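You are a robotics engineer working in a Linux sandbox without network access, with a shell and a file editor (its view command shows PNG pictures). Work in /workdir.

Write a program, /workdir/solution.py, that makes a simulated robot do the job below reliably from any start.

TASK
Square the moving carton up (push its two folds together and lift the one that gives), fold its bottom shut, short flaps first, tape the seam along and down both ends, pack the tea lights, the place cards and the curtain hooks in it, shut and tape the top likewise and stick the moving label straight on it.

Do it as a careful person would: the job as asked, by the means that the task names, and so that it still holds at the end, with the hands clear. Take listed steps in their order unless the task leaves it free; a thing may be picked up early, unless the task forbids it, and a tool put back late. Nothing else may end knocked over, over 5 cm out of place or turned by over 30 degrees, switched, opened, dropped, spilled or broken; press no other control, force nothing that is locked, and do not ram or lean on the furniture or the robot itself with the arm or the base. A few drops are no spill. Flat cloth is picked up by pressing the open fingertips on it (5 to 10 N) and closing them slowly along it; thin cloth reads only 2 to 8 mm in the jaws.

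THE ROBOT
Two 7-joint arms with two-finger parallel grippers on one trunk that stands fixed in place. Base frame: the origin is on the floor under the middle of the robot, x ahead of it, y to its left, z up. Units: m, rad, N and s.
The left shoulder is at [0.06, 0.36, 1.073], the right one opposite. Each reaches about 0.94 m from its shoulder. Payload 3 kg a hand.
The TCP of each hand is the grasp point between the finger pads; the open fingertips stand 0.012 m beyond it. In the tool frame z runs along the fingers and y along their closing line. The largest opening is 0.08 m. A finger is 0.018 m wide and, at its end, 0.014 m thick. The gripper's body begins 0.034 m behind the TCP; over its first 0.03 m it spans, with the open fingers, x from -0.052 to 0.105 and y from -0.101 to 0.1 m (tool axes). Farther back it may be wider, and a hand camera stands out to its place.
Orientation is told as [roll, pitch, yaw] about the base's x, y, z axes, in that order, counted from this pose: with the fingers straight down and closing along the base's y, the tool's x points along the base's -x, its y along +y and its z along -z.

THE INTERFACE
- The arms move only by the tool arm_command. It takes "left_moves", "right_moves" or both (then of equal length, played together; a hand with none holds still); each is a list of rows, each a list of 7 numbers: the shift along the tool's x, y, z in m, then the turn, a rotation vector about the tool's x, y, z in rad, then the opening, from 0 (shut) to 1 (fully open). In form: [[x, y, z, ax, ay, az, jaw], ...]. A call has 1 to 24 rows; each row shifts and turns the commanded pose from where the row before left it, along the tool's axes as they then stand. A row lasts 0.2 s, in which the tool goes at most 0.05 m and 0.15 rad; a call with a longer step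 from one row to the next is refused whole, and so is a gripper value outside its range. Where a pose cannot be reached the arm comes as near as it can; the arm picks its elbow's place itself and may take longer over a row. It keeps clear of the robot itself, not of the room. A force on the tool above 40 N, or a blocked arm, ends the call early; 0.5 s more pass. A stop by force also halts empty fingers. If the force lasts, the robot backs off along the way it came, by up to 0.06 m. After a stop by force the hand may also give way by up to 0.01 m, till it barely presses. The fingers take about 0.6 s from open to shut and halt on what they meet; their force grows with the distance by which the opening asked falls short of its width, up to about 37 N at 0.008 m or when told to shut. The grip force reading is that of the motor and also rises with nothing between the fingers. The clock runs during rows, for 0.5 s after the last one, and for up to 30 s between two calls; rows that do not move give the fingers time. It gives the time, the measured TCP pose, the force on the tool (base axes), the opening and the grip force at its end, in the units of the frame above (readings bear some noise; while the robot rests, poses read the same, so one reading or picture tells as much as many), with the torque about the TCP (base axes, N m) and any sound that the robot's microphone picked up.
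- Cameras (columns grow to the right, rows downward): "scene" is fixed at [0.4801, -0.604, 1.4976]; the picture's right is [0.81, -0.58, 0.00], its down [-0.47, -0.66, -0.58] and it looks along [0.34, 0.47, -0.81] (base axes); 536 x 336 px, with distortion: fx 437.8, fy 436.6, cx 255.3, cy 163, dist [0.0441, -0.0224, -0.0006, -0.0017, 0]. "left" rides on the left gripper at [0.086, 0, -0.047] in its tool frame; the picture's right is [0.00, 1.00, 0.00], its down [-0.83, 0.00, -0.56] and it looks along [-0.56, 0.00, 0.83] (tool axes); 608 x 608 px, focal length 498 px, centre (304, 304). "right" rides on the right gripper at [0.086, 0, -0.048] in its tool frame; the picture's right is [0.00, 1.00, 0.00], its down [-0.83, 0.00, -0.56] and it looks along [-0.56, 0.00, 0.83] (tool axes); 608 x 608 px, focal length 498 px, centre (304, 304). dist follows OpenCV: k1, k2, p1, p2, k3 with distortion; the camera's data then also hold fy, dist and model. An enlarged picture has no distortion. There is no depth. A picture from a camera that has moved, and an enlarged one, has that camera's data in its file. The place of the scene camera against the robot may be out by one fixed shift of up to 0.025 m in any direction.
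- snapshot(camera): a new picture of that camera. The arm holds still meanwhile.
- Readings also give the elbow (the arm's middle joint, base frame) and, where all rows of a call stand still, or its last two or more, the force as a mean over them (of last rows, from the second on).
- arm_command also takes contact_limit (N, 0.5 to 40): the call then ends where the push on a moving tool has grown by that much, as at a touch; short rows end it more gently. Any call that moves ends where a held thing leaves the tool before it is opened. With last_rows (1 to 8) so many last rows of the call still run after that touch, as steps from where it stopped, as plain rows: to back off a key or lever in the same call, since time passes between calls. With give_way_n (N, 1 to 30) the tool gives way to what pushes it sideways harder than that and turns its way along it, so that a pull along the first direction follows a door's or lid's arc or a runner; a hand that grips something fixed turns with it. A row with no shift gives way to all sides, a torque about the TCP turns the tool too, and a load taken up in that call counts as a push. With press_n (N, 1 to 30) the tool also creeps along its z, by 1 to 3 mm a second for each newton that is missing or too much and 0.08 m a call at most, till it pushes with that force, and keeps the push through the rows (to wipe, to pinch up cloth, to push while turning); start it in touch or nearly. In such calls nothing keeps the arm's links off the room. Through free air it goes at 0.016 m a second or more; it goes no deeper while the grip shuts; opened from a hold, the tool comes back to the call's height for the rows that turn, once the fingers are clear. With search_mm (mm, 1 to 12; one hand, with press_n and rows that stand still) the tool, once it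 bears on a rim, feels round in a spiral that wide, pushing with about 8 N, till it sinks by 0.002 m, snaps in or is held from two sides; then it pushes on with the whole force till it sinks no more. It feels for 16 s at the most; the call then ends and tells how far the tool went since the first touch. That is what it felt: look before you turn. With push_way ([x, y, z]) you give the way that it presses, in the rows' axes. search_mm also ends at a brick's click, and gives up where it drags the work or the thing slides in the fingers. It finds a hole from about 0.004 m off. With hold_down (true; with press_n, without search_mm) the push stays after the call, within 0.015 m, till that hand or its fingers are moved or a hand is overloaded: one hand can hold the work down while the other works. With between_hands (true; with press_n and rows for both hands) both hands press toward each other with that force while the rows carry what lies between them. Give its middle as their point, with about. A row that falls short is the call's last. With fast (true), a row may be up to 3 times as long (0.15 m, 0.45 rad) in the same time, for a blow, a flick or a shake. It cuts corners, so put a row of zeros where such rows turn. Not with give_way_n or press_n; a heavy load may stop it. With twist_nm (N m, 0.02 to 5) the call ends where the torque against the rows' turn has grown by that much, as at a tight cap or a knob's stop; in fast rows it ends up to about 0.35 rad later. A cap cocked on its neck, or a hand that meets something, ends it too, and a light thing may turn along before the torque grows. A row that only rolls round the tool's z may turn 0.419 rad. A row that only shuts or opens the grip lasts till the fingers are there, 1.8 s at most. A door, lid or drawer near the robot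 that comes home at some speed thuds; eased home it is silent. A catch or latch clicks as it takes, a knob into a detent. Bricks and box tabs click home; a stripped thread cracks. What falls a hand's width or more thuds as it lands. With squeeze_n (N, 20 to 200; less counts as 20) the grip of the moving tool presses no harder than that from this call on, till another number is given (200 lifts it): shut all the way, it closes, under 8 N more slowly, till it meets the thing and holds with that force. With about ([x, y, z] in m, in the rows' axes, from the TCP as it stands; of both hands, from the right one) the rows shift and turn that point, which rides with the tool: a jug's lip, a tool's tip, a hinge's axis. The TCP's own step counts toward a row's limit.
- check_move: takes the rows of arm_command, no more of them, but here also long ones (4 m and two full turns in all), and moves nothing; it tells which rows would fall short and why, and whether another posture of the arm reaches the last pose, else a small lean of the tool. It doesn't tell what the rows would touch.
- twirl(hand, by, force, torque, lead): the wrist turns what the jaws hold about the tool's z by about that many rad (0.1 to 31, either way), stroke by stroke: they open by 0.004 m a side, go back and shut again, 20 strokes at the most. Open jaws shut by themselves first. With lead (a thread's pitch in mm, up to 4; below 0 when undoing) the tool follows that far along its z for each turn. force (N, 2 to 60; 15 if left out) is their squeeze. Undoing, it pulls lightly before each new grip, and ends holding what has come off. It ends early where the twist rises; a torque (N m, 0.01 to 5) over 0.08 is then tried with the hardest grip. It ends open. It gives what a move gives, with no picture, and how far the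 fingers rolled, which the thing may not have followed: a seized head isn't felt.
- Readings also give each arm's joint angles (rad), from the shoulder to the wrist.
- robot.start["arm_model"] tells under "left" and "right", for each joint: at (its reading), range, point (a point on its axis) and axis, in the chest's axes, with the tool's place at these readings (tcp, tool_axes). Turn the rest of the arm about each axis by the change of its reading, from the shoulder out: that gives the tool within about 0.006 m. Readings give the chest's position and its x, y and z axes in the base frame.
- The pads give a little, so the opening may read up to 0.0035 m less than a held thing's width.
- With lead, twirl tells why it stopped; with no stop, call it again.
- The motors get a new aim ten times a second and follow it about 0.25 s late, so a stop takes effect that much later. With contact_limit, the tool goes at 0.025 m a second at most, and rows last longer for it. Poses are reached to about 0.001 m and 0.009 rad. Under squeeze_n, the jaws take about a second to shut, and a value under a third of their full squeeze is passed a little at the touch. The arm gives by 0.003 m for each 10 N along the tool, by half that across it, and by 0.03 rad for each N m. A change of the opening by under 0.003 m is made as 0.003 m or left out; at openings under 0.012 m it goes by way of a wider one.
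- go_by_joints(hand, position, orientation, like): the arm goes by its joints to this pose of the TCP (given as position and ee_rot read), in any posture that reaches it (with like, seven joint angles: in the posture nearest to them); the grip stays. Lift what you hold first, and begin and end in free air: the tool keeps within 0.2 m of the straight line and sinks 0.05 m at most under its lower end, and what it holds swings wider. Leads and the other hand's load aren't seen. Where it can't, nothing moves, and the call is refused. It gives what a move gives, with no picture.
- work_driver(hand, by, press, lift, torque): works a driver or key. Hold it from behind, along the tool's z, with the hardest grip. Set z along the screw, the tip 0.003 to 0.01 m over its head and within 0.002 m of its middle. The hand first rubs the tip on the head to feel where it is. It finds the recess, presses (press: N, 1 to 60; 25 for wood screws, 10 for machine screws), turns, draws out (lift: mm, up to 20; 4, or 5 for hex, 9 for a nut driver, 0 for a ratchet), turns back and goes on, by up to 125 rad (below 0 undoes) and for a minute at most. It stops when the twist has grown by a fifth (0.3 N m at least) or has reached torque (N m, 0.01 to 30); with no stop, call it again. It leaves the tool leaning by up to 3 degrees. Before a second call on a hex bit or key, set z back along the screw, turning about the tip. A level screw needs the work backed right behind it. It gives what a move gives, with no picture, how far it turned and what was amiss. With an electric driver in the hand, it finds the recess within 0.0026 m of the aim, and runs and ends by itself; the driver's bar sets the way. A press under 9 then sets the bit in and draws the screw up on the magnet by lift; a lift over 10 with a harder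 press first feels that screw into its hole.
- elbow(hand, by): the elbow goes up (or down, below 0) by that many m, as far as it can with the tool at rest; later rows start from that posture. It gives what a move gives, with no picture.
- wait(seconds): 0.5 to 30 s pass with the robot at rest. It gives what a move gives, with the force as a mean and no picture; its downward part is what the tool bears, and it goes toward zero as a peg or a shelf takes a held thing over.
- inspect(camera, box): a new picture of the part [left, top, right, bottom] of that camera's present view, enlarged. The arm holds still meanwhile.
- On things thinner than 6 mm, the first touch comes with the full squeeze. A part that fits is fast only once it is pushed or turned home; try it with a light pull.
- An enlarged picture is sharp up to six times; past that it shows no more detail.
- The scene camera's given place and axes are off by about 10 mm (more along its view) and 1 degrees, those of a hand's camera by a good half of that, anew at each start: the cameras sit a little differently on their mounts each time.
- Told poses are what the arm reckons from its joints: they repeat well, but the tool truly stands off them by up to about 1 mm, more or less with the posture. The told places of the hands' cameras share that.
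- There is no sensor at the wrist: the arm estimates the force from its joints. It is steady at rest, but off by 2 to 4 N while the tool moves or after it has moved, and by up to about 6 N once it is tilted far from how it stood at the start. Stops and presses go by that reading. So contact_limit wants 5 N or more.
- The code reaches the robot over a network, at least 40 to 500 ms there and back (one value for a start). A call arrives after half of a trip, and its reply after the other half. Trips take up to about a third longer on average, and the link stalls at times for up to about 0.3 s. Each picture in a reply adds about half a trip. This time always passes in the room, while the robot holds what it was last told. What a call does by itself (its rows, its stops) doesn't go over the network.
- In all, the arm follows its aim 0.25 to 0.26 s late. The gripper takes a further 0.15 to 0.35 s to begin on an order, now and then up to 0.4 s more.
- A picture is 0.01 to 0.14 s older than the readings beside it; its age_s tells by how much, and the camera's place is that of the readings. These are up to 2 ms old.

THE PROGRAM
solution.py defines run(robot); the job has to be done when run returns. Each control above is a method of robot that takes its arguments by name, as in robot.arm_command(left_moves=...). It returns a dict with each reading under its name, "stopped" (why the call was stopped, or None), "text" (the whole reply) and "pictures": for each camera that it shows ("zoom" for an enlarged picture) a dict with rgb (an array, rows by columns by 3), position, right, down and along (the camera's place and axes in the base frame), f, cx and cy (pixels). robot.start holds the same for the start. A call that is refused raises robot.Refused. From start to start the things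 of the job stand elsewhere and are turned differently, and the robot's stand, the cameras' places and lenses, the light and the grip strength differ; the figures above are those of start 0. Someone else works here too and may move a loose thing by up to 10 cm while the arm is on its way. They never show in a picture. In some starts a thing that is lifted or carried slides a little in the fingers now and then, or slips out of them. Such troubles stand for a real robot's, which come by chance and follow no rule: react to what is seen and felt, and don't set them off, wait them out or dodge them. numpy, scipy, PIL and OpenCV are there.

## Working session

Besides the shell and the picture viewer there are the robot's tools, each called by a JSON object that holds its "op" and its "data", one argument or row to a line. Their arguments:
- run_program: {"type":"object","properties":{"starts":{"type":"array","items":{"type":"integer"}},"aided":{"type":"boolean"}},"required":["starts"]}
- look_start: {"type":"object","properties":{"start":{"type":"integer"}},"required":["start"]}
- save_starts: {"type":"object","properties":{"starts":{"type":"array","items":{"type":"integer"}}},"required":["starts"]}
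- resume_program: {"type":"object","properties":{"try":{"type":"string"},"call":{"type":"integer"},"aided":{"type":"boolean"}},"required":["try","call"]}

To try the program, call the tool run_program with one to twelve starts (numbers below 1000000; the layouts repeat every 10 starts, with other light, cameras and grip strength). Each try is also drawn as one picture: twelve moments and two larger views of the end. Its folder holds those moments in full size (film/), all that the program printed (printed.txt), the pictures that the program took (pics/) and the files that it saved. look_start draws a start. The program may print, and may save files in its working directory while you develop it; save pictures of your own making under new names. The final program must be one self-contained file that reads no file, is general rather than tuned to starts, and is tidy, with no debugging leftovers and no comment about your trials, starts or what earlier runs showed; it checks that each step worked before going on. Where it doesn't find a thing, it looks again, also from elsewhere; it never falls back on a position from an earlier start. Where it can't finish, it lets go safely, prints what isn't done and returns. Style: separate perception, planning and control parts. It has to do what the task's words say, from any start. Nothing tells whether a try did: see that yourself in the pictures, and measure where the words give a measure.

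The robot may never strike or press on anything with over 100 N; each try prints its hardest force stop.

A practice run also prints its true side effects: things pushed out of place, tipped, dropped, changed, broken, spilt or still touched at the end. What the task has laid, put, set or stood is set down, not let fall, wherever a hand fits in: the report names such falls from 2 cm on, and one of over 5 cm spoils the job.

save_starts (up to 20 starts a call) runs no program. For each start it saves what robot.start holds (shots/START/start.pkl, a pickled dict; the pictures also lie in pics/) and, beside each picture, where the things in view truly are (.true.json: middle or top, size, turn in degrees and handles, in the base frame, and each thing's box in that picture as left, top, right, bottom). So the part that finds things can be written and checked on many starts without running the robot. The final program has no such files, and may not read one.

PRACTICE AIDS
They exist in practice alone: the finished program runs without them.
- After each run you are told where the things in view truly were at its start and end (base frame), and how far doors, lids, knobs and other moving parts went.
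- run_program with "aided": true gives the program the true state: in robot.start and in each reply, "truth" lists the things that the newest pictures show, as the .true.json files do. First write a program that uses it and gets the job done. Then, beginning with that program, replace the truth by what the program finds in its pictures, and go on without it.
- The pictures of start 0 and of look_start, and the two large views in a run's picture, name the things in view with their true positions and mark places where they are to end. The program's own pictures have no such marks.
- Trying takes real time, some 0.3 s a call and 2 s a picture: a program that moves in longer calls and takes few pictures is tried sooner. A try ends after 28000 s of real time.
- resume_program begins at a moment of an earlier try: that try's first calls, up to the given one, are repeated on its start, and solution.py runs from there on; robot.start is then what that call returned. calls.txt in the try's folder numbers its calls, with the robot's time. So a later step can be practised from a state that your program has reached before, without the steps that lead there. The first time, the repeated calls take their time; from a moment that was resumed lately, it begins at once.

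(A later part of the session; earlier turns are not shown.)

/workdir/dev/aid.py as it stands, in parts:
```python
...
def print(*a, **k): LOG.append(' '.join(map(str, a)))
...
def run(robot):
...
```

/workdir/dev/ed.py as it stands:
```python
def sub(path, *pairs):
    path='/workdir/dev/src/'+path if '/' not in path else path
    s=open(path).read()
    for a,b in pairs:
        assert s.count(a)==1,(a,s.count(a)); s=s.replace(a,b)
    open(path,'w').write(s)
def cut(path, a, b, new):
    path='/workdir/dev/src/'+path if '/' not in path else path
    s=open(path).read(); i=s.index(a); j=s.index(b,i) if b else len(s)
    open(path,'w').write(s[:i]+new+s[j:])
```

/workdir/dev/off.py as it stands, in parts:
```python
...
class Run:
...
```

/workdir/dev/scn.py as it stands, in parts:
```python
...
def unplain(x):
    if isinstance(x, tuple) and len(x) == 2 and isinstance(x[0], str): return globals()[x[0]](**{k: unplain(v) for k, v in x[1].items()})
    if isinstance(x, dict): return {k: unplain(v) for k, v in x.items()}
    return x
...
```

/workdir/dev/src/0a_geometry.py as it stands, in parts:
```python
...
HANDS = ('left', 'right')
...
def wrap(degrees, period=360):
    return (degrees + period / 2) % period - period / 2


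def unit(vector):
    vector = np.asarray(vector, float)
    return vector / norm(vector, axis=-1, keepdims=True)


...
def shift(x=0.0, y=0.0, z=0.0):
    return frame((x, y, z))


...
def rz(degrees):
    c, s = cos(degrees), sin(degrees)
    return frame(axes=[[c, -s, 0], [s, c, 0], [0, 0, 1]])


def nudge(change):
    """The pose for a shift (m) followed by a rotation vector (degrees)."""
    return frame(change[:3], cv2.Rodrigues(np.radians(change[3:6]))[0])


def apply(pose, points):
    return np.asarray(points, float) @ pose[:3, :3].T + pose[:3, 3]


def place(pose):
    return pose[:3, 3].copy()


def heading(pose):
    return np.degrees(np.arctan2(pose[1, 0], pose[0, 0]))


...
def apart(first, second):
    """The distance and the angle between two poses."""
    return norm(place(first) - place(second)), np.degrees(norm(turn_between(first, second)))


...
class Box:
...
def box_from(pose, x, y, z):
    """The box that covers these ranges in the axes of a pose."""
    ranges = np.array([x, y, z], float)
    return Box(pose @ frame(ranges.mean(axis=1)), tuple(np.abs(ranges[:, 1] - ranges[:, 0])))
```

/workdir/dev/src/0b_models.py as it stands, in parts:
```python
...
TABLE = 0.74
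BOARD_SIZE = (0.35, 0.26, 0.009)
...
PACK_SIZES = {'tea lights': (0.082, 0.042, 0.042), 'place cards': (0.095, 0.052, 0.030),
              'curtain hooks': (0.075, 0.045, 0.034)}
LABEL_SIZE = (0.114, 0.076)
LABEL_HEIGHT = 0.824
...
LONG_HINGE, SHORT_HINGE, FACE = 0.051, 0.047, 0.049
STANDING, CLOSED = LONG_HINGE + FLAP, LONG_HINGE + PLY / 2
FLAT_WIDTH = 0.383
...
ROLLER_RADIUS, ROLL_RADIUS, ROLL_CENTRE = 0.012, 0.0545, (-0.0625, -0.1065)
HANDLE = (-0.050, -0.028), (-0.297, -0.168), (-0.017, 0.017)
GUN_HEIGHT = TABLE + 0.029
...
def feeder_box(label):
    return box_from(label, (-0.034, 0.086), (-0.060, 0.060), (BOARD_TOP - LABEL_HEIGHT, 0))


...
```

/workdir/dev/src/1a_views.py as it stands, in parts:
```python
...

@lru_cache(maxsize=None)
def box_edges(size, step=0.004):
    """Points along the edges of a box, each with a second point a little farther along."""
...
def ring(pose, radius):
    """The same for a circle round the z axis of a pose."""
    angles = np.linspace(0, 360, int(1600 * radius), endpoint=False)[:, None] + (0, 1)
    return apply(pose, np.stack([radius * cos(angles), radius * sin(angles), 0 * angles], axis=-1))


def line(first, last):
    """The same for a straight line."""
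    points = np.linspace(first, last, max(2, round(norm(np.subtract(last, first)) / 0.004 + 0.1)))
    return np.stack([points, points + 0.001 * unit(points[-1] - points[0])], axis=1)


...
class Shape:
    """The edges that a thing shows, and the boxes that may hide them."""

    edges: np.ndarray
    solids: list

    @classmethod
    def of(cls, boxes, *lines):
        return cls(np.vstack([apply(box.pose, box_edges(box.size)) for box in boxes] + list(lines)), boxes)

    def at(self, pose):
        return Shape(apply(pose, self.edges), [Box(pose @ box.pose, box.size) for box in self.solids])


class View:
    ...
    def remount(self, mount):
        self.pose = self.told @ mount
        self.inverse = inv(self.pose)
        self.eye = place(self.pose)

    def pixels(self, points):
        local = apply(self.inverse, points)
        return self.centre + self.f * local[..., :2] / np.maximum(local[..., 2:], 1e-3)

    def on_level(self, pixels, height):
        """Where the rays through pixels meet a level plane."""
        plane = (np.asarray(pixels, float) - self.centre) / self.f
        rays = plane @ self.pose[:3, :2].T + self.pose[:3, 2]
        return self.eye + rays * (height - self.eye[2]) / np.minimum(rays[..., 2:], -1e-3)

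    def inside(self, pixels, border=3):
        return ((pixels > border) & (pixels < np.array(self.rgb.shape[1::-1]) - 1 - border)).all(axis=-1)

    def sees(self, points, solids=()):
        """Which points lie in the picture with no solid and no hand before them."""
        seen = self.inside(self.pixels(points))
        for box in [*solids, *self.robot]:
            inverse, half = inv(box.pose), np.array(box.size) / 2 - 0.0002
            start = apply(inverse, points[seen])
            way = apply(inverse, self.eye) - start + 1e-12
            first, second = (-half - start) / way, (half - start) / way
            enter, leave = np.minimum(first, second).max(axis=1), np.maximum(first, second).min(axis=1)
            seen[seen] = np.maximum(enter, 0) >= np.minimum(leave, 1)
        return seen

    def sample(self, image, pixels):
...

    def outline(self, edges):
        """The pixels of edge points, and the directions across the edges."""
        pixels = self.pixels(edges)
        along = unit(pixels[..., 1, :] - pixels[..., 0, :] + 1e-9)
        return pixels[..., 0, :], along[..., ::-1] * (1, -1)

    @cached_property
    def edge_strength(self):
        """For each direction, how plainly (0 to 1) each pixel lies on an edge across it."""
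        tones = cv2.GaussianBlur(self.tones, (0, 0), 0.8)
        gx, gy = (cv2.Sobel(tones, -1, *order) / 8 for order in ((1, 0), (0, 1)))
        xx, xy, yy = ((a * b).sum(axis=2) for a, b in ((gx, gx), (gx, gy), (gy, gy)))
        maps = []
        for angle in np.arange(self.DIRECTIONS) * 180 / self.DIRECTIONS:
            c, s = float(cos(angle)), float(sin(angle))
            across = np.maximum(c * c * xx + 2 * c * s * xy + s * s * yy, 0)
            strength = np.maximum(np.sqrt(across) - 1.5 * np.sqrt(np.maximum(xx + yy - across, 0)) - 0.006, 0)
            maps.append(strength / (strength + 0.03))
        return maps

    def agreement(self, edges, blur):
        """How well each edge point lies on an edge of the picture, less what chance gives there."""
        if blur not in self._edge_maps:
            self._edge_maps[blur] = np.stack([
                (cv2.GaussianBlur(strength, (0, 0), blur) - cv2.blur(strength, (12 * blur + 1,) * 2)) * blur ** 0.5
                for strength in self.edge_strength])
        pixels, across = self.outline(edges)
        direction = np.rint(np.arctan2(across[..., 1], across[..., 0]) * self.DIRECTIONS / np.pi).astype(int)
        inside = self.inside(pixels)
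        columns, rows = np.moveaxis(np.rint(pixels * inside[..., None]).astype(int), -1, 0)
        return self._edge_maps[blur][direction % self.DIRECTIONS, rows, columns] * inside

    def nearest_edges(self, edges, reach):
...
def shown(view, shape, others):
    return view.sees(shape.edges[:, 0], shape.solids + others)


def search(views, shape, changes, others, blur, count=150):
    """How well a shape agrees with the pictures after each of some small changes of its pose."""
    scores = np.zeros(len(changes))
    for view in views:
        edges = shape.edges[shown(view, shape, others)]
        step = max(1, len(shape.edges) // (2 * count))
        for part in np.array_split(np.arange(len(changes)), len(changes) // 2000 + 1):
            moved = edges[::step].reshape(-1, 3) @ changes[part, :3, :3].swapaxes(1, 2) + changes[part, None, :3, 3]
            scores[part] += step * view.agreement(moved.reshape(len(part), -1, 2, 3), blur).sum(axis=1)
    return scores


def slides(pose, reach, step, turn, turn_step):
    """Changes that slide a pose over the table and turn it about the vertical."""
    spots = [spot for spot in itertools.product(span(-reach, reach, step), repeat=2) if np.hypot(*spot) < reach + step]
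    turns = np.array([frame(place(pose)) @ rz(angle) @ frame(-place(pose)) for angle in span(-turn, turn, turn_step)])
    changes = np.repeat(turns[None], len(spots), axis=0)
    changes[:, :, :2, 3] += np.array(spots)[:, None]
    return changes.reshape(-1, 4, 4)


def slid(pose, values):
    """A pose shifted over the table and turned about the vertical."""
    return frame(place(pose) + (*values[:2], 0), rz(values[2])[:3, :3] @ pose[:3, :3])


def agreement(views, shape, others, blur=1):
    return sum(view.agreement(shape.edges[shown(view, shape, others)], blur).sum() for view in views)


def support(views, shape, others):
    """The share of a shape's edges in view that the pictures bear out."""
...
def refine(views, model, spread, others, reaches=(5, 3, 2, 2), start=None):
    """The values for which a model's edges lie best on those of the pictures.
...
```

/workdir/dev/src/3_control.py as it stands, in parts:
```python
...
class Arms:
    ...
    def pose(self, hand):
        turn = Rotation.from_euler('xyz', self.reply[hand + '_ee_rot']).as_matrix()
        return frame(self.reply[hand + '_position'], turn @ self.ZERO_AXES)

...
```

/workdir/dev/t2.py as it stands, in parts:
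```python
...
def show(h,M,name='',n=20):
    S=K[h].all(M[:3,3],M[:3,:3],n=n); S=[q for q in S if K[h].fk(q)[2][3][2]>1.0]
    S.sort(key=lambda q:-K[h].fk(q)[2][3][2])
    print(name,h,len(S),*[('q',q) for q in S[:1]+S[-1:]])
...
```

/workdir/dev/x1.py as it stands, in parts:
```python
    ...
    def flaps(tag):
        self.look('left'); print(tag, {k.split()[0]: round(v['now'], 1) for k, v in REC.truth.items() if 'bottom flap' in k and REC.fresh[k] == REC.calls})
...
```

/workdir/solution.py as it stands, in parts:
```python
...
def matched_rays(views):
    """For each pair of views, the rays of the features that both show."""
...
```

View /workdir/v/a.png

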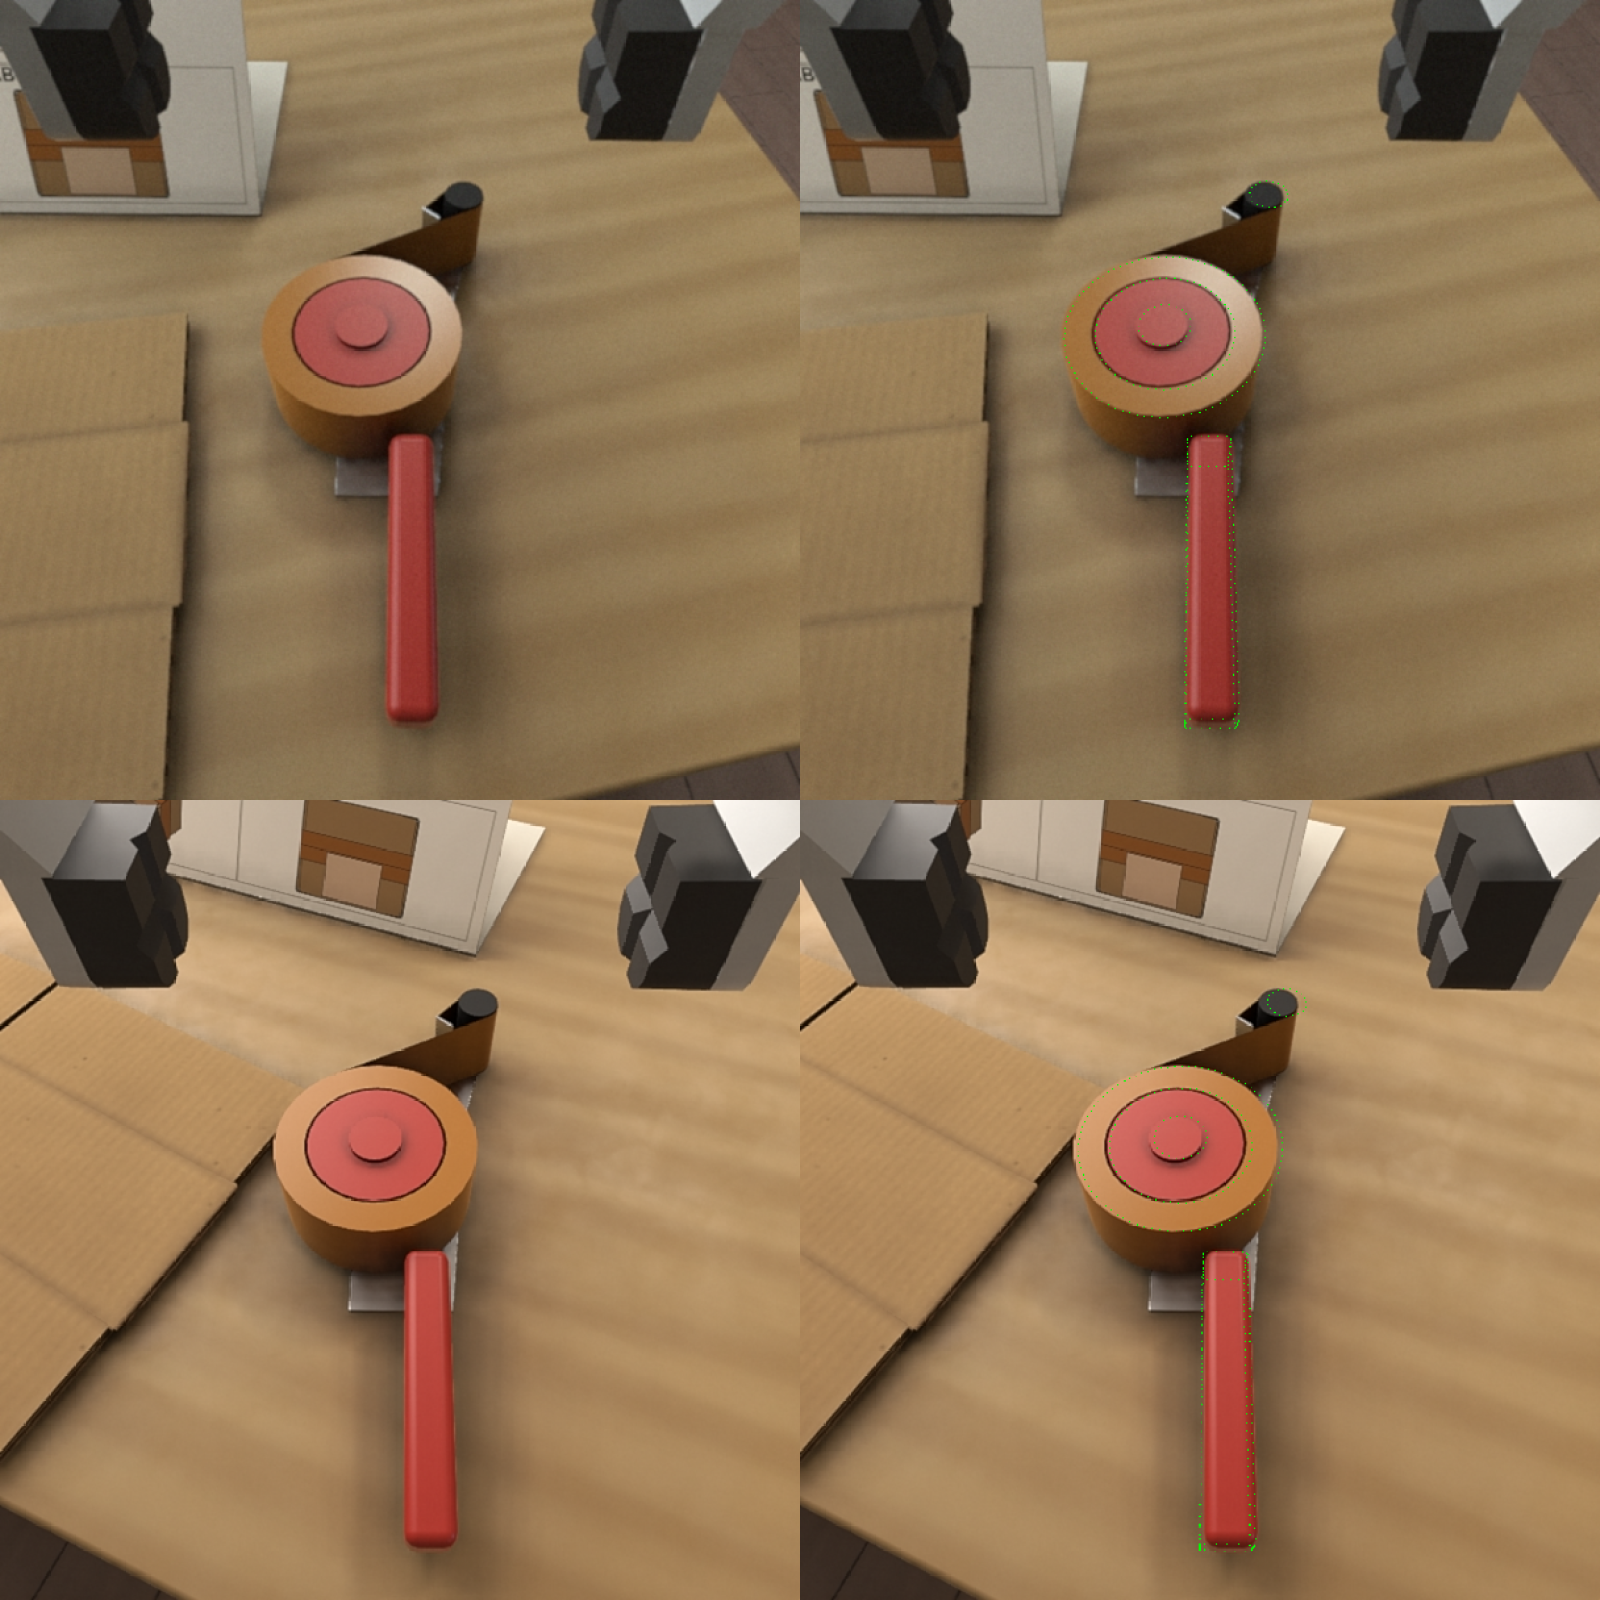

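```bash
cd /workdir; cp -r dev/src dev/src_080; python3 - <<'E'
exec(open('dev/ed.py').read())
sub('1a_views.py',
("@lru_cache(maxsize=None)\ndef box_edges",'''# Each colour as the logarithms of red and of blue against green, and the level of green.
PALETTE = {'teal': (-0.40, 0.03, 165), 'white': (0.0, -0.06, 245), 'yellow': (0.10, -0.67, 225),
           'dark': (0.04, -0.04, 80), 'brown': (0.24, -0.36, 135), 'red': (0.90, -0.15, 80), 'orange': (0.45, -0.70, 125)}


@lru_cache(maxsize=None)
def box_edges'''),
('''    """The edges that a thing shows, and the boxes that may hide them."""

    edges: np.ndarray
    solids: list

    @classmethod
    def of(cls, boxes, *lines):
        return cls(np.vstack([apply(box.pose, box_edges(box.size)) for box in boxes] + list(lines)), boxes)

    def at(self, pose):
        return Shape(apply(pose, self.edges), [Box(pose @ box.pose, box.size) for box in self.solids])
''','''    """The edges that a thing shows, the boxes that may hide them, and points that have its colour."""

    edges: np.ndarray
    solids: list
    colour: str = None
    spots: np.ndarray = None

    @classmethod
    def of(cls, boxes, *lines, **paint):
        return cls(np.vstack([apply(box.pose, box_edges(box.size)) for box in boxes] + list(lines)), boxes, **paint)

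    def at(self, pose):
        return Shape(apply(pose, self.edges), [Box(pose @ box.pose, box.size) for box in self.solids],
                     self.colour, self.colour and apply(pose, self.spots))
'''),
('''    def sees(self, points, solids=()):
        """Which points lie in the picture with no solid and no hand before them."""
        seen = self.inside(self.pixels(points))
        for box in [*solids, *self.robot]:
            inverse, half = inv(box.pose), np.array(box.size) / 2 - 0.0002
            start = apply(inverse, points[seen])
            way = apply(inverse, self.eye) - start + 1e-12
            first, second = (-half - start) / way, (half - start) / way
            enter, leave = np.minimum(first, second).max(axis=1), np.maximum(first, second).min(axis=1)
            seen[seen] = np.maximum(enter, 0) >= np.minimum(leave, 1)
        return seen
''','''    def clear_of(self, points, solids):
        """Which points have none of the solids before them."""
        clear = np.ones(len(points), bool)
        for box in solids:
            inverse, half = inv(box.pose), np.array(box.size)[:, None] / 2 - 0.00015
            start = apply(inverse, points[clear]).T
            way = apply(inverse, self.eye)[:, None] - start + 1e-12
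            first, second = (-half - start) / way, (half - start) / way
            enter, leave = np.minimum(first, second).max(axis=0), np.maximum(first, second).min(axis=0)
            clear[clear] = np.maximum(enter, 0) >= np.minimum(leave, 1)
        return clear

    @cached_property
    def free(self):
        """The pixels that show no hand and are not at the picture's rim."""
        mask = np.zeros(self.rgb.shape[:2], np.uint8)
        mask[4:-4, 4:-4] = 1
        for box in self.robot:
            points = apply(box.pose, box_edges(box.size)[:, 0])
            points = points[apply(self.inverse, points)[:, 2] > 0.02]
            if len(points):
                cv2.fillConvexPoly(mask, cv2.convexHull(self.pixels(points).astype(np.int32)), 0)
        return mask > 0

    def lookup(self, pixels):
        """The rows and columns of pixels; those outside the picture go to its rim."""
        columns, rows = np.moveaxis(np.clip(np.rint(pixels), 0, np.array(self.rgb.shape[1::-1]) - 1).astype(int), -1, 0)
        return rows, columns

    def sees(self, points, solids=()):
        """Which points lie in the picture with no solid and no hand before them."""
        seen = self.free[self.lookup(self.pixels(points))]
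        seen[seen] = self.clear_of(points[seen], solids)
        return seen

    @cached_property
    def colours(self):
        """For each pixel the number of the nearest colour of the palette."""
        red, green, blue = np.moveaxis(np.log(cv2.GaussianBlur(self.rgb, (0, 0), 1.5).astype(np.float32) + 5), -1, 0)
        return np.argmin([(red - green - r) ** 2 + (blue - green - b) ** 2 + 0.2 * (green - float(np.log(level))) ** 2
                          for r, b, level in PALETTE.values()], axis=0)

    def coloured(self, points, colour):
        where = self.lookup(self.pixels(points))
        return (self.colours[where] == list(PALETTE).index(colour)) & self.free[where]
'''),
('''    def inside(self, pixels, border=3):
        return ((pixels > border) & (pixels < np.array(self.rgb.shape[1::-1]) - 1 - border)).all(axis=-1)

''',''),
('''            self._edge_maps[blur] = np.stack([
''','''            self._edge_maps[blur] = self.free * np.stack([
'''),
('''        inside = self.inside(pixels)
        columns, rows = np.moveaxis(np.rint(pixels * inside[..., None]).astype(int), -1, 0)
        return self._edge_maps[blur][direction % self.DIRECTIONS, rows, columns] * inside
''','''        return self._edge_maps[blur][(direction % self.DIRECTIONS, *self.lookup(pixels))]
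'''),
('''            maps.append(strength / (strength + 0.03))''','''            maps.append(self.free * strength / (strength + 0.03))'''))
cut('1a_views.py','def search(','def slides(','''def changed(points, changes):
    """Points after each of some changes of pose, in portions."""
    for part in np.array_split(changes, len(changes) * points.size // 2000000 + 1):
        moved = points.reshape(-1, 3) @ part[:, :3, :3].swapaxes(1, 2) + part[:, None, :3, 3]
        yield moved.astype(np.float32).reshape(len(part), *points.shape)


def cover(views, shape, changes):
    """How many of a shape's spots show its colour after each change of its pose."""
    return np.concatenate([sum(view.coloured(spots, shape.colour).sum(axis=1) for view in views)
                           for spots in changed(shape.spots, changes)])


def search(views, shape, changes, blur, count=300):
    """How well a shape's edges agree with the pictures after each change of its pose."""
    scores, edges = np.zeros(len(changes)), shape.edges[::len(shape.edges) // count + 1]
    for view in views:
        outer = edges[view.clear_of(edges[:, 0], shape.solids)]
        scores += np.concatenate([view.agreement(moved, blur).sum(axis=1) for moved in changed(outer, changes)])
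    return scores


''')
E
cat > dev/src/1b_finders.py <<'E'
# ---------------------------------------------------------------------------
# Perception: finding the things
# ---------------------------------------------------------------------------

def grid(xs, ys, z):
    return np.array([(x, y, z) for x in xs for y in ys])


def block_shape(size, colour):
    spots = grid(np.linspace(-0.42, 0.42, 4), (-0.36, 0.36), 0.5) * size
    return Shape.of([Box(np.eye(4), size)], colour=colour, spots=spots)


def gun_shape():
    hub = shift(*ROLL_CENTRE)
    handle = box_from(np.eye(4), *(np.add(ends, (0.0008, -0.0008)) for ends in HANDLE))
    rings = [ring(hub @ shift(z=0.024), ROLL_RADIUS), ring(hub @ shift(z=0.024), 0.038),
             ring(hub @ shift(z=0.029), 0.014), ring(shift(z=0.026), ROLLER_RADIUS)]
    spots = np.vstack([grid([place(handle.pose)[0]], (-0.18, -0.215, -0.25, -0.285), 0.017),
                       apply(hub, grid((-0.02, 0.02), (-0.02, 0.02), 0.024))])
    return Shape.of([handle], *rings, colour='red', spots=spots)


def flat_shape():
    """The outline of the flat carton's upper layer, and the two slits between its flaps."""
    half, slit, top = FLAT_WIDTH / 2, SLIT, 0.0075
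    lines = []
    for side in (1, -1):
        lines += [line((side * STANDING, -half, top), (side * STANDING, slit, top)),
                  line((side * (STANDING - 0.004), slit, top), (side * (STANDING - 0.004), half, top)),
                  line((-STANDING, side * half, top), (STANDING, side * half, top))]
        lines += [line((side * LONG_HINGE, slit + off, top), (side * STANDING, slit + off, top)) for off in (-0.0035, 0.0035)]
    return Shape.of([], *lines)


SLIT = 0.0295
SHAPES = {'board': block_shape(BOARD_SIZE, 'dark'), 'label': block_shape((*LABEL_SIZE, 0.0004), 'white'),
          'gun': gun_shape(), 'flat': flat_shape(), 'table edge': Shape.of([], line((0, -0.45, 0), (0, 0.45, 0))),
          **{name: block_shape(PACK_SIZES[name], colour) for name, colour in zip(PACK_SIZES, ('teal', 'white', 'yellow'))}}


def candidates(views, shape, pose, reach, turn, count, blur=4):
    """The likeliest poses of a shape that has slid over the table from a pose."""
    placed = shape.at(pose)
    size = norm(np.ptp(shape.edges[:, 0], axis=0)) / 2
    changes = slides(pose, reach, 0.006, turn, np.degrees(0.008 / size))
    if shape.colour:
        counts = cover(views, placed, changes)
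        changes = changes[np.argsort(-counts)[:min(4000, np.sum(counts >= 0.6 * counts.max()))]]
    scores, poses = search(views, placed, changes, blur), changes @ pose
    ends = poses[:, :3, 3] + size * np.array([1, -1])[:, None, None] * poses[:, :3, 0]
    for _ in range(count):
        best = np.argmax(scores)
        yield poses[best]
        scores[norm(ends - ends[:, best, None], axis=-1).max(axis=0) < 0.015] = -np.inf


def fit(views, shape, pose, others, reaches=(6, 4, 2, 2)):
    return slid(pose, refine(views, lambda values: shape.at(slid(pose, values)), (0.01, 0.01, 5), others, reaches))


def locate(views, shape, pose, reach, turn, others=()):
    fits = [fit(views, shape, rough, others) for rough in candidates(views, shape, pose, reach, turn, 3)]
    return max(fits, key=lambda found: agreement(views, shape.at(found), others))


def calibrate(views, poses, others):
    """How each camera sits on its hand: the mounts with which all pictures of the things agree."""
    def model(values):
        for view in views:
            view.remount(nudge(values[6 * HANDS.index(view.hand):][:6]))
        shapes = [SHAPES[name].at(slid(pose, change)) for (name, pose), change in zip(poses.items(), values[12:].reshape(-1, 3))]
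        return Shape(np.vstack([shape.edges for shape in shapes]), sum((shape.solids for shape in shapes), []))

    spread = [0.005, 0.005, 0.008, 0.5, 0.5, 0.5] * 2 + [0.01, 0.01, 3] * len(poses)
    values = refine(views, model, spread, others, (14, 12, 10, 8, 6, 4, 3, 2, 2))
    model(values)
    return {hand: nudge(values[6 * index:][:6]) for index, hand in enumerate(HANDS)}
E
sed -i 's/return view.sees(shape.edges\[:, 0\], shape.solids + others)/return view.sees(shape.edges[:, 0], [*shape.solids, *others])/' dev/src/1a_views.py
cat > dev/t23.py <<'E'
exec(open('dev/scn.py').read())
ALL=[d[5:] for d in sorted(glob.glob('runs/07[18]*')+glob.glob('runs/080*'))]
def err(a,b,per=360): return '(%3.0f %3.0f %4.1f)'%(*((place(a)-place(b))[:2]*1000),wrap(heading(a)-heading(b),per))
def coarse(V):
    P={}
    P['board']=locate(V,SHAPES['board'],shift(0.8,0.15,TABLE+0.0045),0.2,20)
    P['label']=locate(V,SHAPES['label'],P['board']@shift(0.08,-0.009,LABEL_HEIGHT-TABLE-0.0045),0.05,15)
    o=[feeder_box(P['label'])]
    for n,s in PACK_SIZES.items(): P[n]=locate(V,SHAPES[n],P['board']@shift(-0.07,0,0.0045+s[2]/2),0.16,90,o)
    P['gun']=locate(V,SHAPES['gun'],shift(0.9,-0.5,GUN_HEIGHT)@rz(-90),0.2,50)
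    P['flat']=locate(V,SHAPES['flat'],shift(0.75,-0.2,TABLE),0.16,20)
    return P,o
if 't23' in sys.argv[0]:
  for n in ALL[int(sys.argv[1]):int(sys.argv[2])]:
    R=Run(n); q=R.rec['queries'][0]; S=unplain(pickle.loads(q['result'])); F=pickle.loads(R.rec['queries'][1]['result']); sift=R.mount; R.mount={h:np.eye(4) for h in HANDS}
    V=[R.view(i) for i in q['views']]; t=time.time(); P,o=coarse(V); t1=time.time()-t
    T=dict(board=S.board.pose,label=S.label,gun=S.gun,flat=F,**{k:b.pose for k,b in S.packs.items()})
    print(n,'%.0fs'%t1,*[k[:3]+err(P[k],T[k],180 if k in PACK_SIZES else 360) for k in P])
    M=calibrate(V,P,o); P={k:fit(V,SHAPES[k].at(np.eye(4)),p,o) for k,p in P.items()}
    print('            %.0fs'%(time.time()-t-t1),*[k[:3]+err(P[k],T[k],180 if k in PACK_SIZES else 360) for k in P],*['%.2f'%support(V,SHAPES[k].at(p),o) for k,p in P.items()],*[np.round(apart(M[h],sift[h])*np.array([1000,1]),1) for h in HANDS])
E
python3 dev/t23.py 0 4
```

```text
071_start30 31s boa(  2   1 -0.2) lab(  2   1 -0.2) tea(  3   2 -0.3) pla(  1   1  1.2) cur(  2   1 -0.9) gun( 11  10  3.4) fla(  5  -1  1.3)
            1s boa(  2   0 -0.3) lab(  2  -0 -0.3) tea(  2   1 -0.3) pla(  1   0 -0.3) cur(  2   0 -0.4) gun(  2   4  1.3) fla(  1  -1  0.5) 0.87 0.88 0.86 0.89 0.86 0.75 0.54 [1.7 0.3] [6.7 0.6]
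071_start31 31s boa( -3  -1  0.6) lab( -6  -1  0.7) tea( -3  -2  0.9) pla( -2  -2 -1.1) cur( -5  -3  0.5) gun(  2   5  1.2) fla( -1   0  0.1)
            1s boa( -1   1  0.3) lab( -2   1  0.2) tea( -1   2  0.3) pla( -2   2  0.2) cur( -1   1  0.1) gun(  4   3  1.4) fla( -1   0  0.1) 0.82 0.79 0.84 0.87 0.86 0.69 0.54 [3.4 0.5] [1.6 0.2]
071_start32 32s boa( -2   0 -0.1) lab( -2  -0 -0.4) tea(  1   2 -0.6) pla(  2   1 -1.2) cur(  2   0 -0.6) gun( -1  17  2.4) fla( -3   2  0.5)
            2s boa( -2  -1 -0.3) lab(  0  -2 -0.3) tea(  1  -0 -0.2) pla(  2  -0 -0.3) cur(  2  -1 -0.4) gun( -3   6  0.8) fla( -1  -1 -0.2) 0.65 0.84 0.81 0.89 0.84 0.50 0.56 [4.3 0.5] [1.6 0.1]
071_start33 32s boa( -3   2 -0.5) lab( -5   5 -0.3) tea( -1   4 -0.8) pla( -1   6  2.7) cur( -1   5 -3.3) gun( -9  14 -0.6) fla(-10   4 -0.7)
            2s boa( -0   2  0.1) lab( -6   1  0.1) tea(  0   2  0.2) pla(  1   6 -0.1) cur(  1   1 -0.1) gun( -9  15 -0.3) fla( -7   0 -0.3) 0.84 0.62 0.85 0.71 0.87 0.33 0.45 [3.2 0.5] [2.5 0.2]
```

```bash
cd /workdir; cat dev/old_views.py | sed -n '/def features/,$p' | head -120; grep -n "def " dev/old_views.py
```

```text
8:    def __init__(self, picture, hand, hands, mount=np.eye(4)):
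16:    def remount(self, mount):
21:    def pixels(self, points):
25:    def directions(self, pixels):
30:    def on_level(self, pixels, height):
36:def matched_rays(views):
52:def calibrate(views):
56:    def mounts(values):
59:    def misses(values, pairs):
75:        def residuals(values):
```

```bash
cd /workdir; sed -n '25,100p' dev/old_views.py; cat > dev/t24.py <<'E'
exec(open('dev/t23.py').read())
import cProfile
R=Run('071_start33'); q=R.rec['queries'][0]; V=[R.view(i) for i in q['views']]
cProfile.run('coarse(V)','/tmp/p'); import pstats; pstats.Stats('/tmp/p').sort_stats('tottime').print_stats(14)
E
python3 dev/t24.py | tail -22 | cut -c1-150
```

```text
    def directions(self, pixels):
        """The rays through pixels, in the camera's axes."""
        plane = (np.asarray(pixels, float) - self.centre) / self.f
        return unit(np.concatenate([plane, np.ones_like(plane[..., :1])], axis=-1))

    def on_level(self, pixels, height):
        """Where the rays through pixels meet a level plane."""
        rays = self.directions(pixels) @ self.pose[:3, :3].T
        return self.eye + rays * (height - self.eye[2]) / np.minimum(rays[..., 2:], -1e-3)


def matched_rays(views):
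    """For each pair of views, the rays of the features that both show."""
    sift = cv2.SIFT_create(2500, contrastThreshold=0.015)
    features = []
    for view in views:
        points, traits = sift.detectAndCompute(cv2.cvtColor(view.rgb, cv2.COLOR_RGB2GRAY), None)
        features.append((view.directions([point.pt for point in points]), traits))
    pairs = []
    for i, j in itertools.combinations(range(len(views)), 2):
        matches = cv2.BFMatcher().knnMatch(features[i][1], features[j][1], k=2)
        index = np.array([(a.queryIdx, a.trainIdx) for a, b in matches if a.distance < 0.75 * b.distance])
        if len(index):
            pairs.append((views[i], views[j], features[i][0][index[:, 0]], features[j][0][index[:, 1]]))
    return pairs


def calibrate(views):
    """How each hand's camera sits off its told place: its rays must meet those of the other views."""
    spread = np.tile([0.005] * 3 + [0.5] * 3, 2)

    def mounts(values):
        return dict(zip(HANDS, map(nudge, (values * spread).reshape(2, 6))))

    def misses(values, pairs):
        mount, result = mounts(values), []
        for first, second, first_rays, second_rays in pairs:
            a, b = first.told @ mount[first.hand], second.told @ mount[second.hand]
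            base = place(b) - place(a)
            rays_a, rays_b = first_rays @ a[:3, :3].T, second_rays @ b[:3, :3].T
            normal_a, normal_b = np.cross(base, rays_a), np.cross(base, rays_b)
            scale = np.hypot(norm(normal_a, axis=1), norm(normal_b, axis=1))
            result.append(first.f * np.sum(normal_a * rays_b, axis=1) / scale)
        return result

    matches, values = matched_rays(views), np.zeros(12)
    for gate in (20, 6, 2.5, 2):
        pairs = [(a, b, rays_a[abs(miss) < gate], rays_b[abs(miss) < gate])
                 for (a, b, rays_a, rays_b), miss in zip(matches, misses(values, matches))]

        def residuals(values):
            weighted = [miss * min(1, (20 / max(len(miss), 1)) ** 0.5) for miss in misses(values, pairs)]
            return np.concatenate(weighted + [values])

        values = least_squares(residuals, values, loss='soft_l1', f_scale=gate / 4).x
    return mounts(values), sum(len(pair[2]) for pair in pairs)


         239546 function calls in 31.072 seconds

   Ordered by: internal time
   List reduced from 180 to 14 due to restriction <14>

   ncalls  tottime  percall  cumtime  percall filename:lineno(function)
     8741   12.017    0.001   12.303    0.001 <string>:73(apply)
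     4789    4.638    0.001   16.912    0.004 <string>:75(pixels)
      615    2.652    0.004   25.491    0.041 <string>:157(agreement)
      488    2.359    0.005    2.675    0.005 <string>:188(changed)
     8563    2.258    0.000    2.258    0.000 {method 'reduce' of 'numpy.ufunc' objects}
     1199    2.158    0.002   20.381    0.017 <string>:137(outline)
     1735    0.656    0.000    1.803    0.001 <string>:109(lookup)
     5002    0.499    0.000    0.499    0.000 {method 'astype' of 'numpy.ndarray' objects}
     1199    0.393    0.000    2.578    0.002 <string>:38(unit)
      260    0.350    0.001    0.350    0.001 {GaussianBlur}
       70    0.296    0.004    1.915    0.027 <string>:127(coloured)
    17461    0.295    0.000    0.295    0.000 {built-in method numpy.asarray}
```

```bash
cd /workdir; python3 - <<'E'
exec(open('dev/ed.py').read())
sub('0a_geometry.py',("    return np.asarray(points, float) @ pose[:3, :3].T + pose[:3, 3]\n","    points = np.asarray(points, float)\n    return (points.reshape(-1, 3) @ pose[:3, :3].T + pose[:3, 3]).reshape(points.shape)\n"))
sub('1a_views.py',('''    def on_level(self, pixels, height):
        """Where the rays through pixels meet a level plane."""
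        plane = (np.asarray(pixels, float) - self.centre) / self.f
        rays = plane @ self.pose[:3, :2].T + self.pose[:3, 2]
        return self.eye + rays * (height - self.eye[2]) / np.minimum(rays[..., 2:], -1e-3)
''','''    def rays(self, pixels):
        """The directions of pixels, in the camera's axes."""
        return unit(np.insert((np.reshape(pixels, (-1, 2)) - self.centre) / self.f, 2, 1, axis=1))
'''),
('''        pixels, across = self.outline(edges)
        direction = np.rint(np.arctan2(across[..., 1], across[..., 0]) * self.DIRECTIONS / np.pi).astype(int)
        return self._edge_maps[blur][(direction % self.DIRECTIONS, *self.lookup(pixels))]
''','''        pixels = self.pixels(edges)
        along = pixels[..., 1, :] - pixels[..., 0, :]
        direction = np.rint(np.arctan2(-along[..., 0], along[..., 1]) * self.DIRECTIONS / np.pi).astype(int)
        return self._edge_maps[blur][(direction % self.DIRECTIONS, *self.lookup(pixels[..., 0, :]))]
'''),
('''    def outline(self, edges):
        """The pixels of edge points, and the directions across the edges."""
        pixels = self.pixels(edges)
        along = unit(pixels[..., 1, :] - pixels[..., 0, :] + 1e-9)
        return pixels[..., 0, :], along[..., ::-1] * (1, -1)

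''',''),
('''        pixels, across = self.outline(edges)
        offsets = np.arange(-reach - 2, reach + 2.1, 0.5)
        along = across[:, ::-1] * (1, -1)
''','''        pixels, ahead = self.pixels(edges).swapaxes(0, 1)
        along = unit(ahead - pixels + 1e-9)
        across, offsets = along[:, ::-1] * (1, -1), np.arange(-reach - 2, reach + 2.1, 0.5)
'''),
("len(changes) * points.size // 2000000 + 1","len(changes) * points.size // 100000 + 1"),
("moved.astype(np.float32).reshape","moved.reshape"),
("blur, count=300)","blur, count=120)"),
('''        outer = edges[view.clear_of(edges[:, 0], shape.solids)]
        scores += np.concatenate([view.agreement(moved, blur).sum(axis=1) for moved in changed(outer, changes)])
''','''        outer = edges[view.clear_of(edges[:, 0], shape.solids)]
        if view.sees(apply(changes[len(changes) // 2], outer[:, 0])).any() or len(views) < 3:
            scores += np.concatenate([view.agreement(moved, blur).sum(axis=1) for moved in changed(outer, changes)])
'''))
sub('1a_views.py',('''        if view.sees(apply(changes[len(changes) // 2], outer[:, 0])).any() or len(views) < 3:
            scores +=''','''        scores +='''))
cut('1b_finders.py','def calibrate(',None,'''def matched_rays(views):
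    """For each pair of views, the rays of the features that both show."""
    sift, features, pairs = cv2.SIFT_create(2500, contrastThreshold=0.015), [], []
    for view in views:
        points, traits = sift.detectAndCompute(cv2.cvtColor(view.rgb, cv2.COLOR_RGB2GRAY), None)
        if len(points) > 2:
            features.append((view, view.rays([point.pt for point in points]), traits))
    for (first, first_rays, first_traits), (second, second_rays, second_traits) in itertools.combinations(features, 2):
        matches = cv2.BFMatcher().knnMatch(first_traits, second_traits, k=2)
        index = np.array([(a.queryIdx, a.trainIdx) for a, b in matches if a.distance < 0.75 * b.distance])
        if len(index):
            pairs.append((first, second, first_rays[index[:, 0]], second_rays[index[:, 1]]))
    return pairs


def remount(views, values):
    """Give the views the mounts that six values for each hand's camera stand for."""
    mounts = {hand: nudge(values[6 * index:][:6]) for index, hand in enumerate(HANDS)}
    for view in views:
        view.remount(mounts[view.hand])
    return mounts


def mounts_by_features(views):
    """How far each camera sits off its told place: its rays must meet those of the other views."""
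    def misses(values, pairs):
        remount(views, values)
        for first, second, first_rays, second_rays in pairs:
            rays = second_rays @ second.pose[:3, :3].T
            normals = [np.cross(second.eye - first.eye, each) for each in (first_rays @ first.pose[:3, :3].T, rays)]
            yield first.f * np.sum(normals[0] * rays, axis=1) / np.hypot(*norm(normals, axis=2))

    def residuals(scaled, pairs):
        weighted = [miss * min(1, (20 / max(len(miss), 1)) ** 0.5) for miss in misses(scaled * MOUNT_SPREAD, pairs)]
        return np.concatenate(weighted + [scaled])

    matches, values = matched_rays(views), np.zeros(12)
    for gate in (20, 6, 2.5, 2):
        pairs = [(first, second, first_rays[abs(miss) < gate], second_rays[abs(miss) < gate])
                 for (first, second, first_rays, second_rays), miss in zip(matches, misses(values, matches))]
        values = MOUNT_SPREAD * least_squares(residuals, values / MOUNT_SPREAD, args=(pairs,), loss='soft_l1', f_scale=gate / 4).x
    return values


def mounts_by_edges(views, rough, poses, others):
    """The mounts with which all pictures of the things agree best."""
    def model(values):
        remount(views, values)
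        shapes = [SHAPES[name].at(slid(poses[name], change)) for name, change in zip(poses, values[12:].reshape(-1, 3))]
        return Shape(np.vstack([shape.edges for shape in shapes]), sum((shape.solids for shape in shapes), []))

    spread = [*MOUNT_SPREAD, *(0.01, 0.01, 3) * len(poses)]
    return refine(views, model, spread, others, (8, 6, 4, 3, 2, 2), np.append(rough, np.zeros(3 * len(poses))))[:12]
''')
sub('1b_finders.py',("SLIT = 0.0295\n","SLIT = 0.0295\nMOUNT_SPREAD = np.tile([0.005, 0.005, 0.007, 0.5, 0.5, 0.5], 2)\n"),
("changes = slides(pose, reach, 0.006, turn, np.degrees(0.008 / size))","changes = slides(pose, reach, 0.0015 * blur, turn, np.degrees(0.002 * blur / size))"),
("min(4000,","min(2000,"),
("size = norm(np.ptp(shape.edges[:, 0], axis=0)) / 2\n","size = norm(np.ptp(shape.edges[:, 0], axis=0)) / 2\n    blur = 3 if size < 0.1 else 6 if reach > 0.05 else 4\n"),(", count, blur=4)",", count)"),("reaches=(6, 4, 2, 2)","reaches=(8, 6, 4, 2, 2)"))
sub('dev/t23.py',("V=[R.view(i) for i in q['views']]; t=time.time(); P,o=coarse(V); t1=time.time()-t","V=[R.view(i) for i in q['views']]; t=time.time(); x0=mounts_by_features(V); remount(V,x0); P,o=coarse(V); t1=time.time()-t"),
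("M=calibrate(V,P,o)","M=remount(V,mounts_by_edges(V,x0,P,o))"))
E
python3 dev/t23.py 0 4 > /tmp/o1 & python3 dev/t23.py 4 8; wait; cat /tmp/o1
```

```text
071_start34 12s boa( -1   0  0.4) lab( -2  -1  0.6) tea( -1  -1  0.6) pla( -1   1  0.5) cur( -1   1  0.7) gun( -2  -2 -0.8) fla( -3  -2 -0.6)
            3s boa( -0   1  0.5) lab( -1   0  0.9) tea( -1  -0  0.6) pla( -1   1  0.6) cur( -1   1  0.6) gun(  0  -3 -0.5) fla( -0  -1  0.4) 0.80 0.73 0.82 0.89 0.86 0.73 0.49 [1.2 0.1] [3.3 0.2]
071_start35 10s boa(  1   0 -0.1) lab(  1  -0 -0.1) tea(  1   0 -0.0) pla(  1   0 -0.1) cur(  1  -1 -0.1) gun(  1   5  0.8) fla( -0  -2 -0.3)
            8s boa(  1   1 -0.1) lab(  1   0 -0.2) tea(  1   1 -0.0) pla(  1   1 -0.1) cur(  1  -0 -0.1) gun(  2   5  1.0) fla(  1  -2 -0.1) 0.87 0.90 0.88 0.89 0.87 0.75 0.52 [1.5 0.2] [3.2 0.2]
071_start36 9s boa( -1  -2 -0.0) lab( -2  -2  0.0) tea( -1  -2 -0.1) pla( -1  -2 -0.0) cur( -1  -2 -0.1) gun(  1   4  1.2) fla( -3  -3 -2.0)
            1s boa( -1  -1  0.0) lab( -1  -1 -0.0) tea( -1  -1  0.0) pla( -1  -1  0.0) cur( -1  -1 -0.1) gun(  1   4  1.5) fla( -2  -2 -1.0) 0.86 0.86 0.87 0.89 0.88 0.76 0.50 [2.9 0.4] [2.1 0.2]
071_start37 11s boa( -1  -1 -0.2) lab( -2  -1 -0.2) tea( -1  -0 -0.2) pla( -1  -0 -0.2) cur( -2  -0 -0.1) gun( -1   4  2.3) fla( -1  -0  0.3)
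            1s boa( -1  -1 -0.1) lab( -2  -0 -0.1) tea( -1  -0 -0.1) pla( -1   0 -0.2) cur( -1   0 -0.1) gun( -2  -0  0.1) fla( -1  -1  0.2) 0.84 0.88 0.84 0.90 0.87 0.76 0.48 [2.7 0.3] [4.  0.4]
071_start30 11s boa(  2  -0 -0.4) lab(  1  -0 -0.3) tea(  2   0 -0.3) pla(  1   0 -0.3) cur(  1   0 -0.4) gun(  1   3  0.9) fla(  0  -2  0.3)
            2s boa(  2   0 -0.4) lab(  2  -0 -0.3) tea(  2   1 -0.4) pla(  2   0 -0.4) cur(  2   0 -0.5) gun(  0   3  0.9) fla(  1  -2  0.3) 0.87 0.88 0.86 0.89 0.87 0.79 0.54 [1.8 0.2] [4.1 0.4]
071_start31 10s boa( -0   1  0.2) lab( -2   1  0.4) tea( -1   1  0.3) pla( -1   2  0.2) cur( -1   1  0.1) gun(  3   2  1.4) fla( -1   0 -0.0)
            2s boa( -1   1  0.3) lab( -2   1  0.5) tea( -1   2  0.3) pla( -2   2  0.2) cur( -1   1  0.2) gun(  4   3  1.5) fla( -1  -0  0.1) 0.84 0.72 0.84 0.87 0.86 0.75 0.50 [0.9 0.2] [2.1 0.3]
071_start32 13s boa( -1  -1 -0.2) lab( -0  -2 -0.3) tea(  1  -1 -0.1) pla(  1  -1 -0.3) cur(  1  -1 -0.2) gun( -3   2 -0.1) fla( -3  -1 -1.2)
            1s boa(  1  -1 -0.3) lab(  0  -2 -0.3) tea(  1  -0 -0.2) pla(  2  -0 -0.3) cur(  2  -1 -0.4) gun( -4   2 -0.2) fla( -1  -1 -0.2) 0.72 0.83 0.81 0.89 0.84 0.67 0.56 [4.1 0.5] [1.5 0.1]
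071_start33 10s boa(  0   1  0.0) lab( -1   1  0.3) tea(  0   2  0.3) pla(  0   1  0.1) cur(  1   1  0.3) gun( -0   2  0.5) fla( -0   0 -0.3)
            1s boa(  0   2  0.1) lab( -1   1  0.0) tea(  0   2  0.2) pla(  1   2 -0.0) cur(  1   1 -0.1) gun( -0   2  0.5) fla( -1   1 -0.2) 0.83 0.86 0.84 0.88 0.86 0.77 0.56 [3.1 0.5] [2.6 0.3]
```

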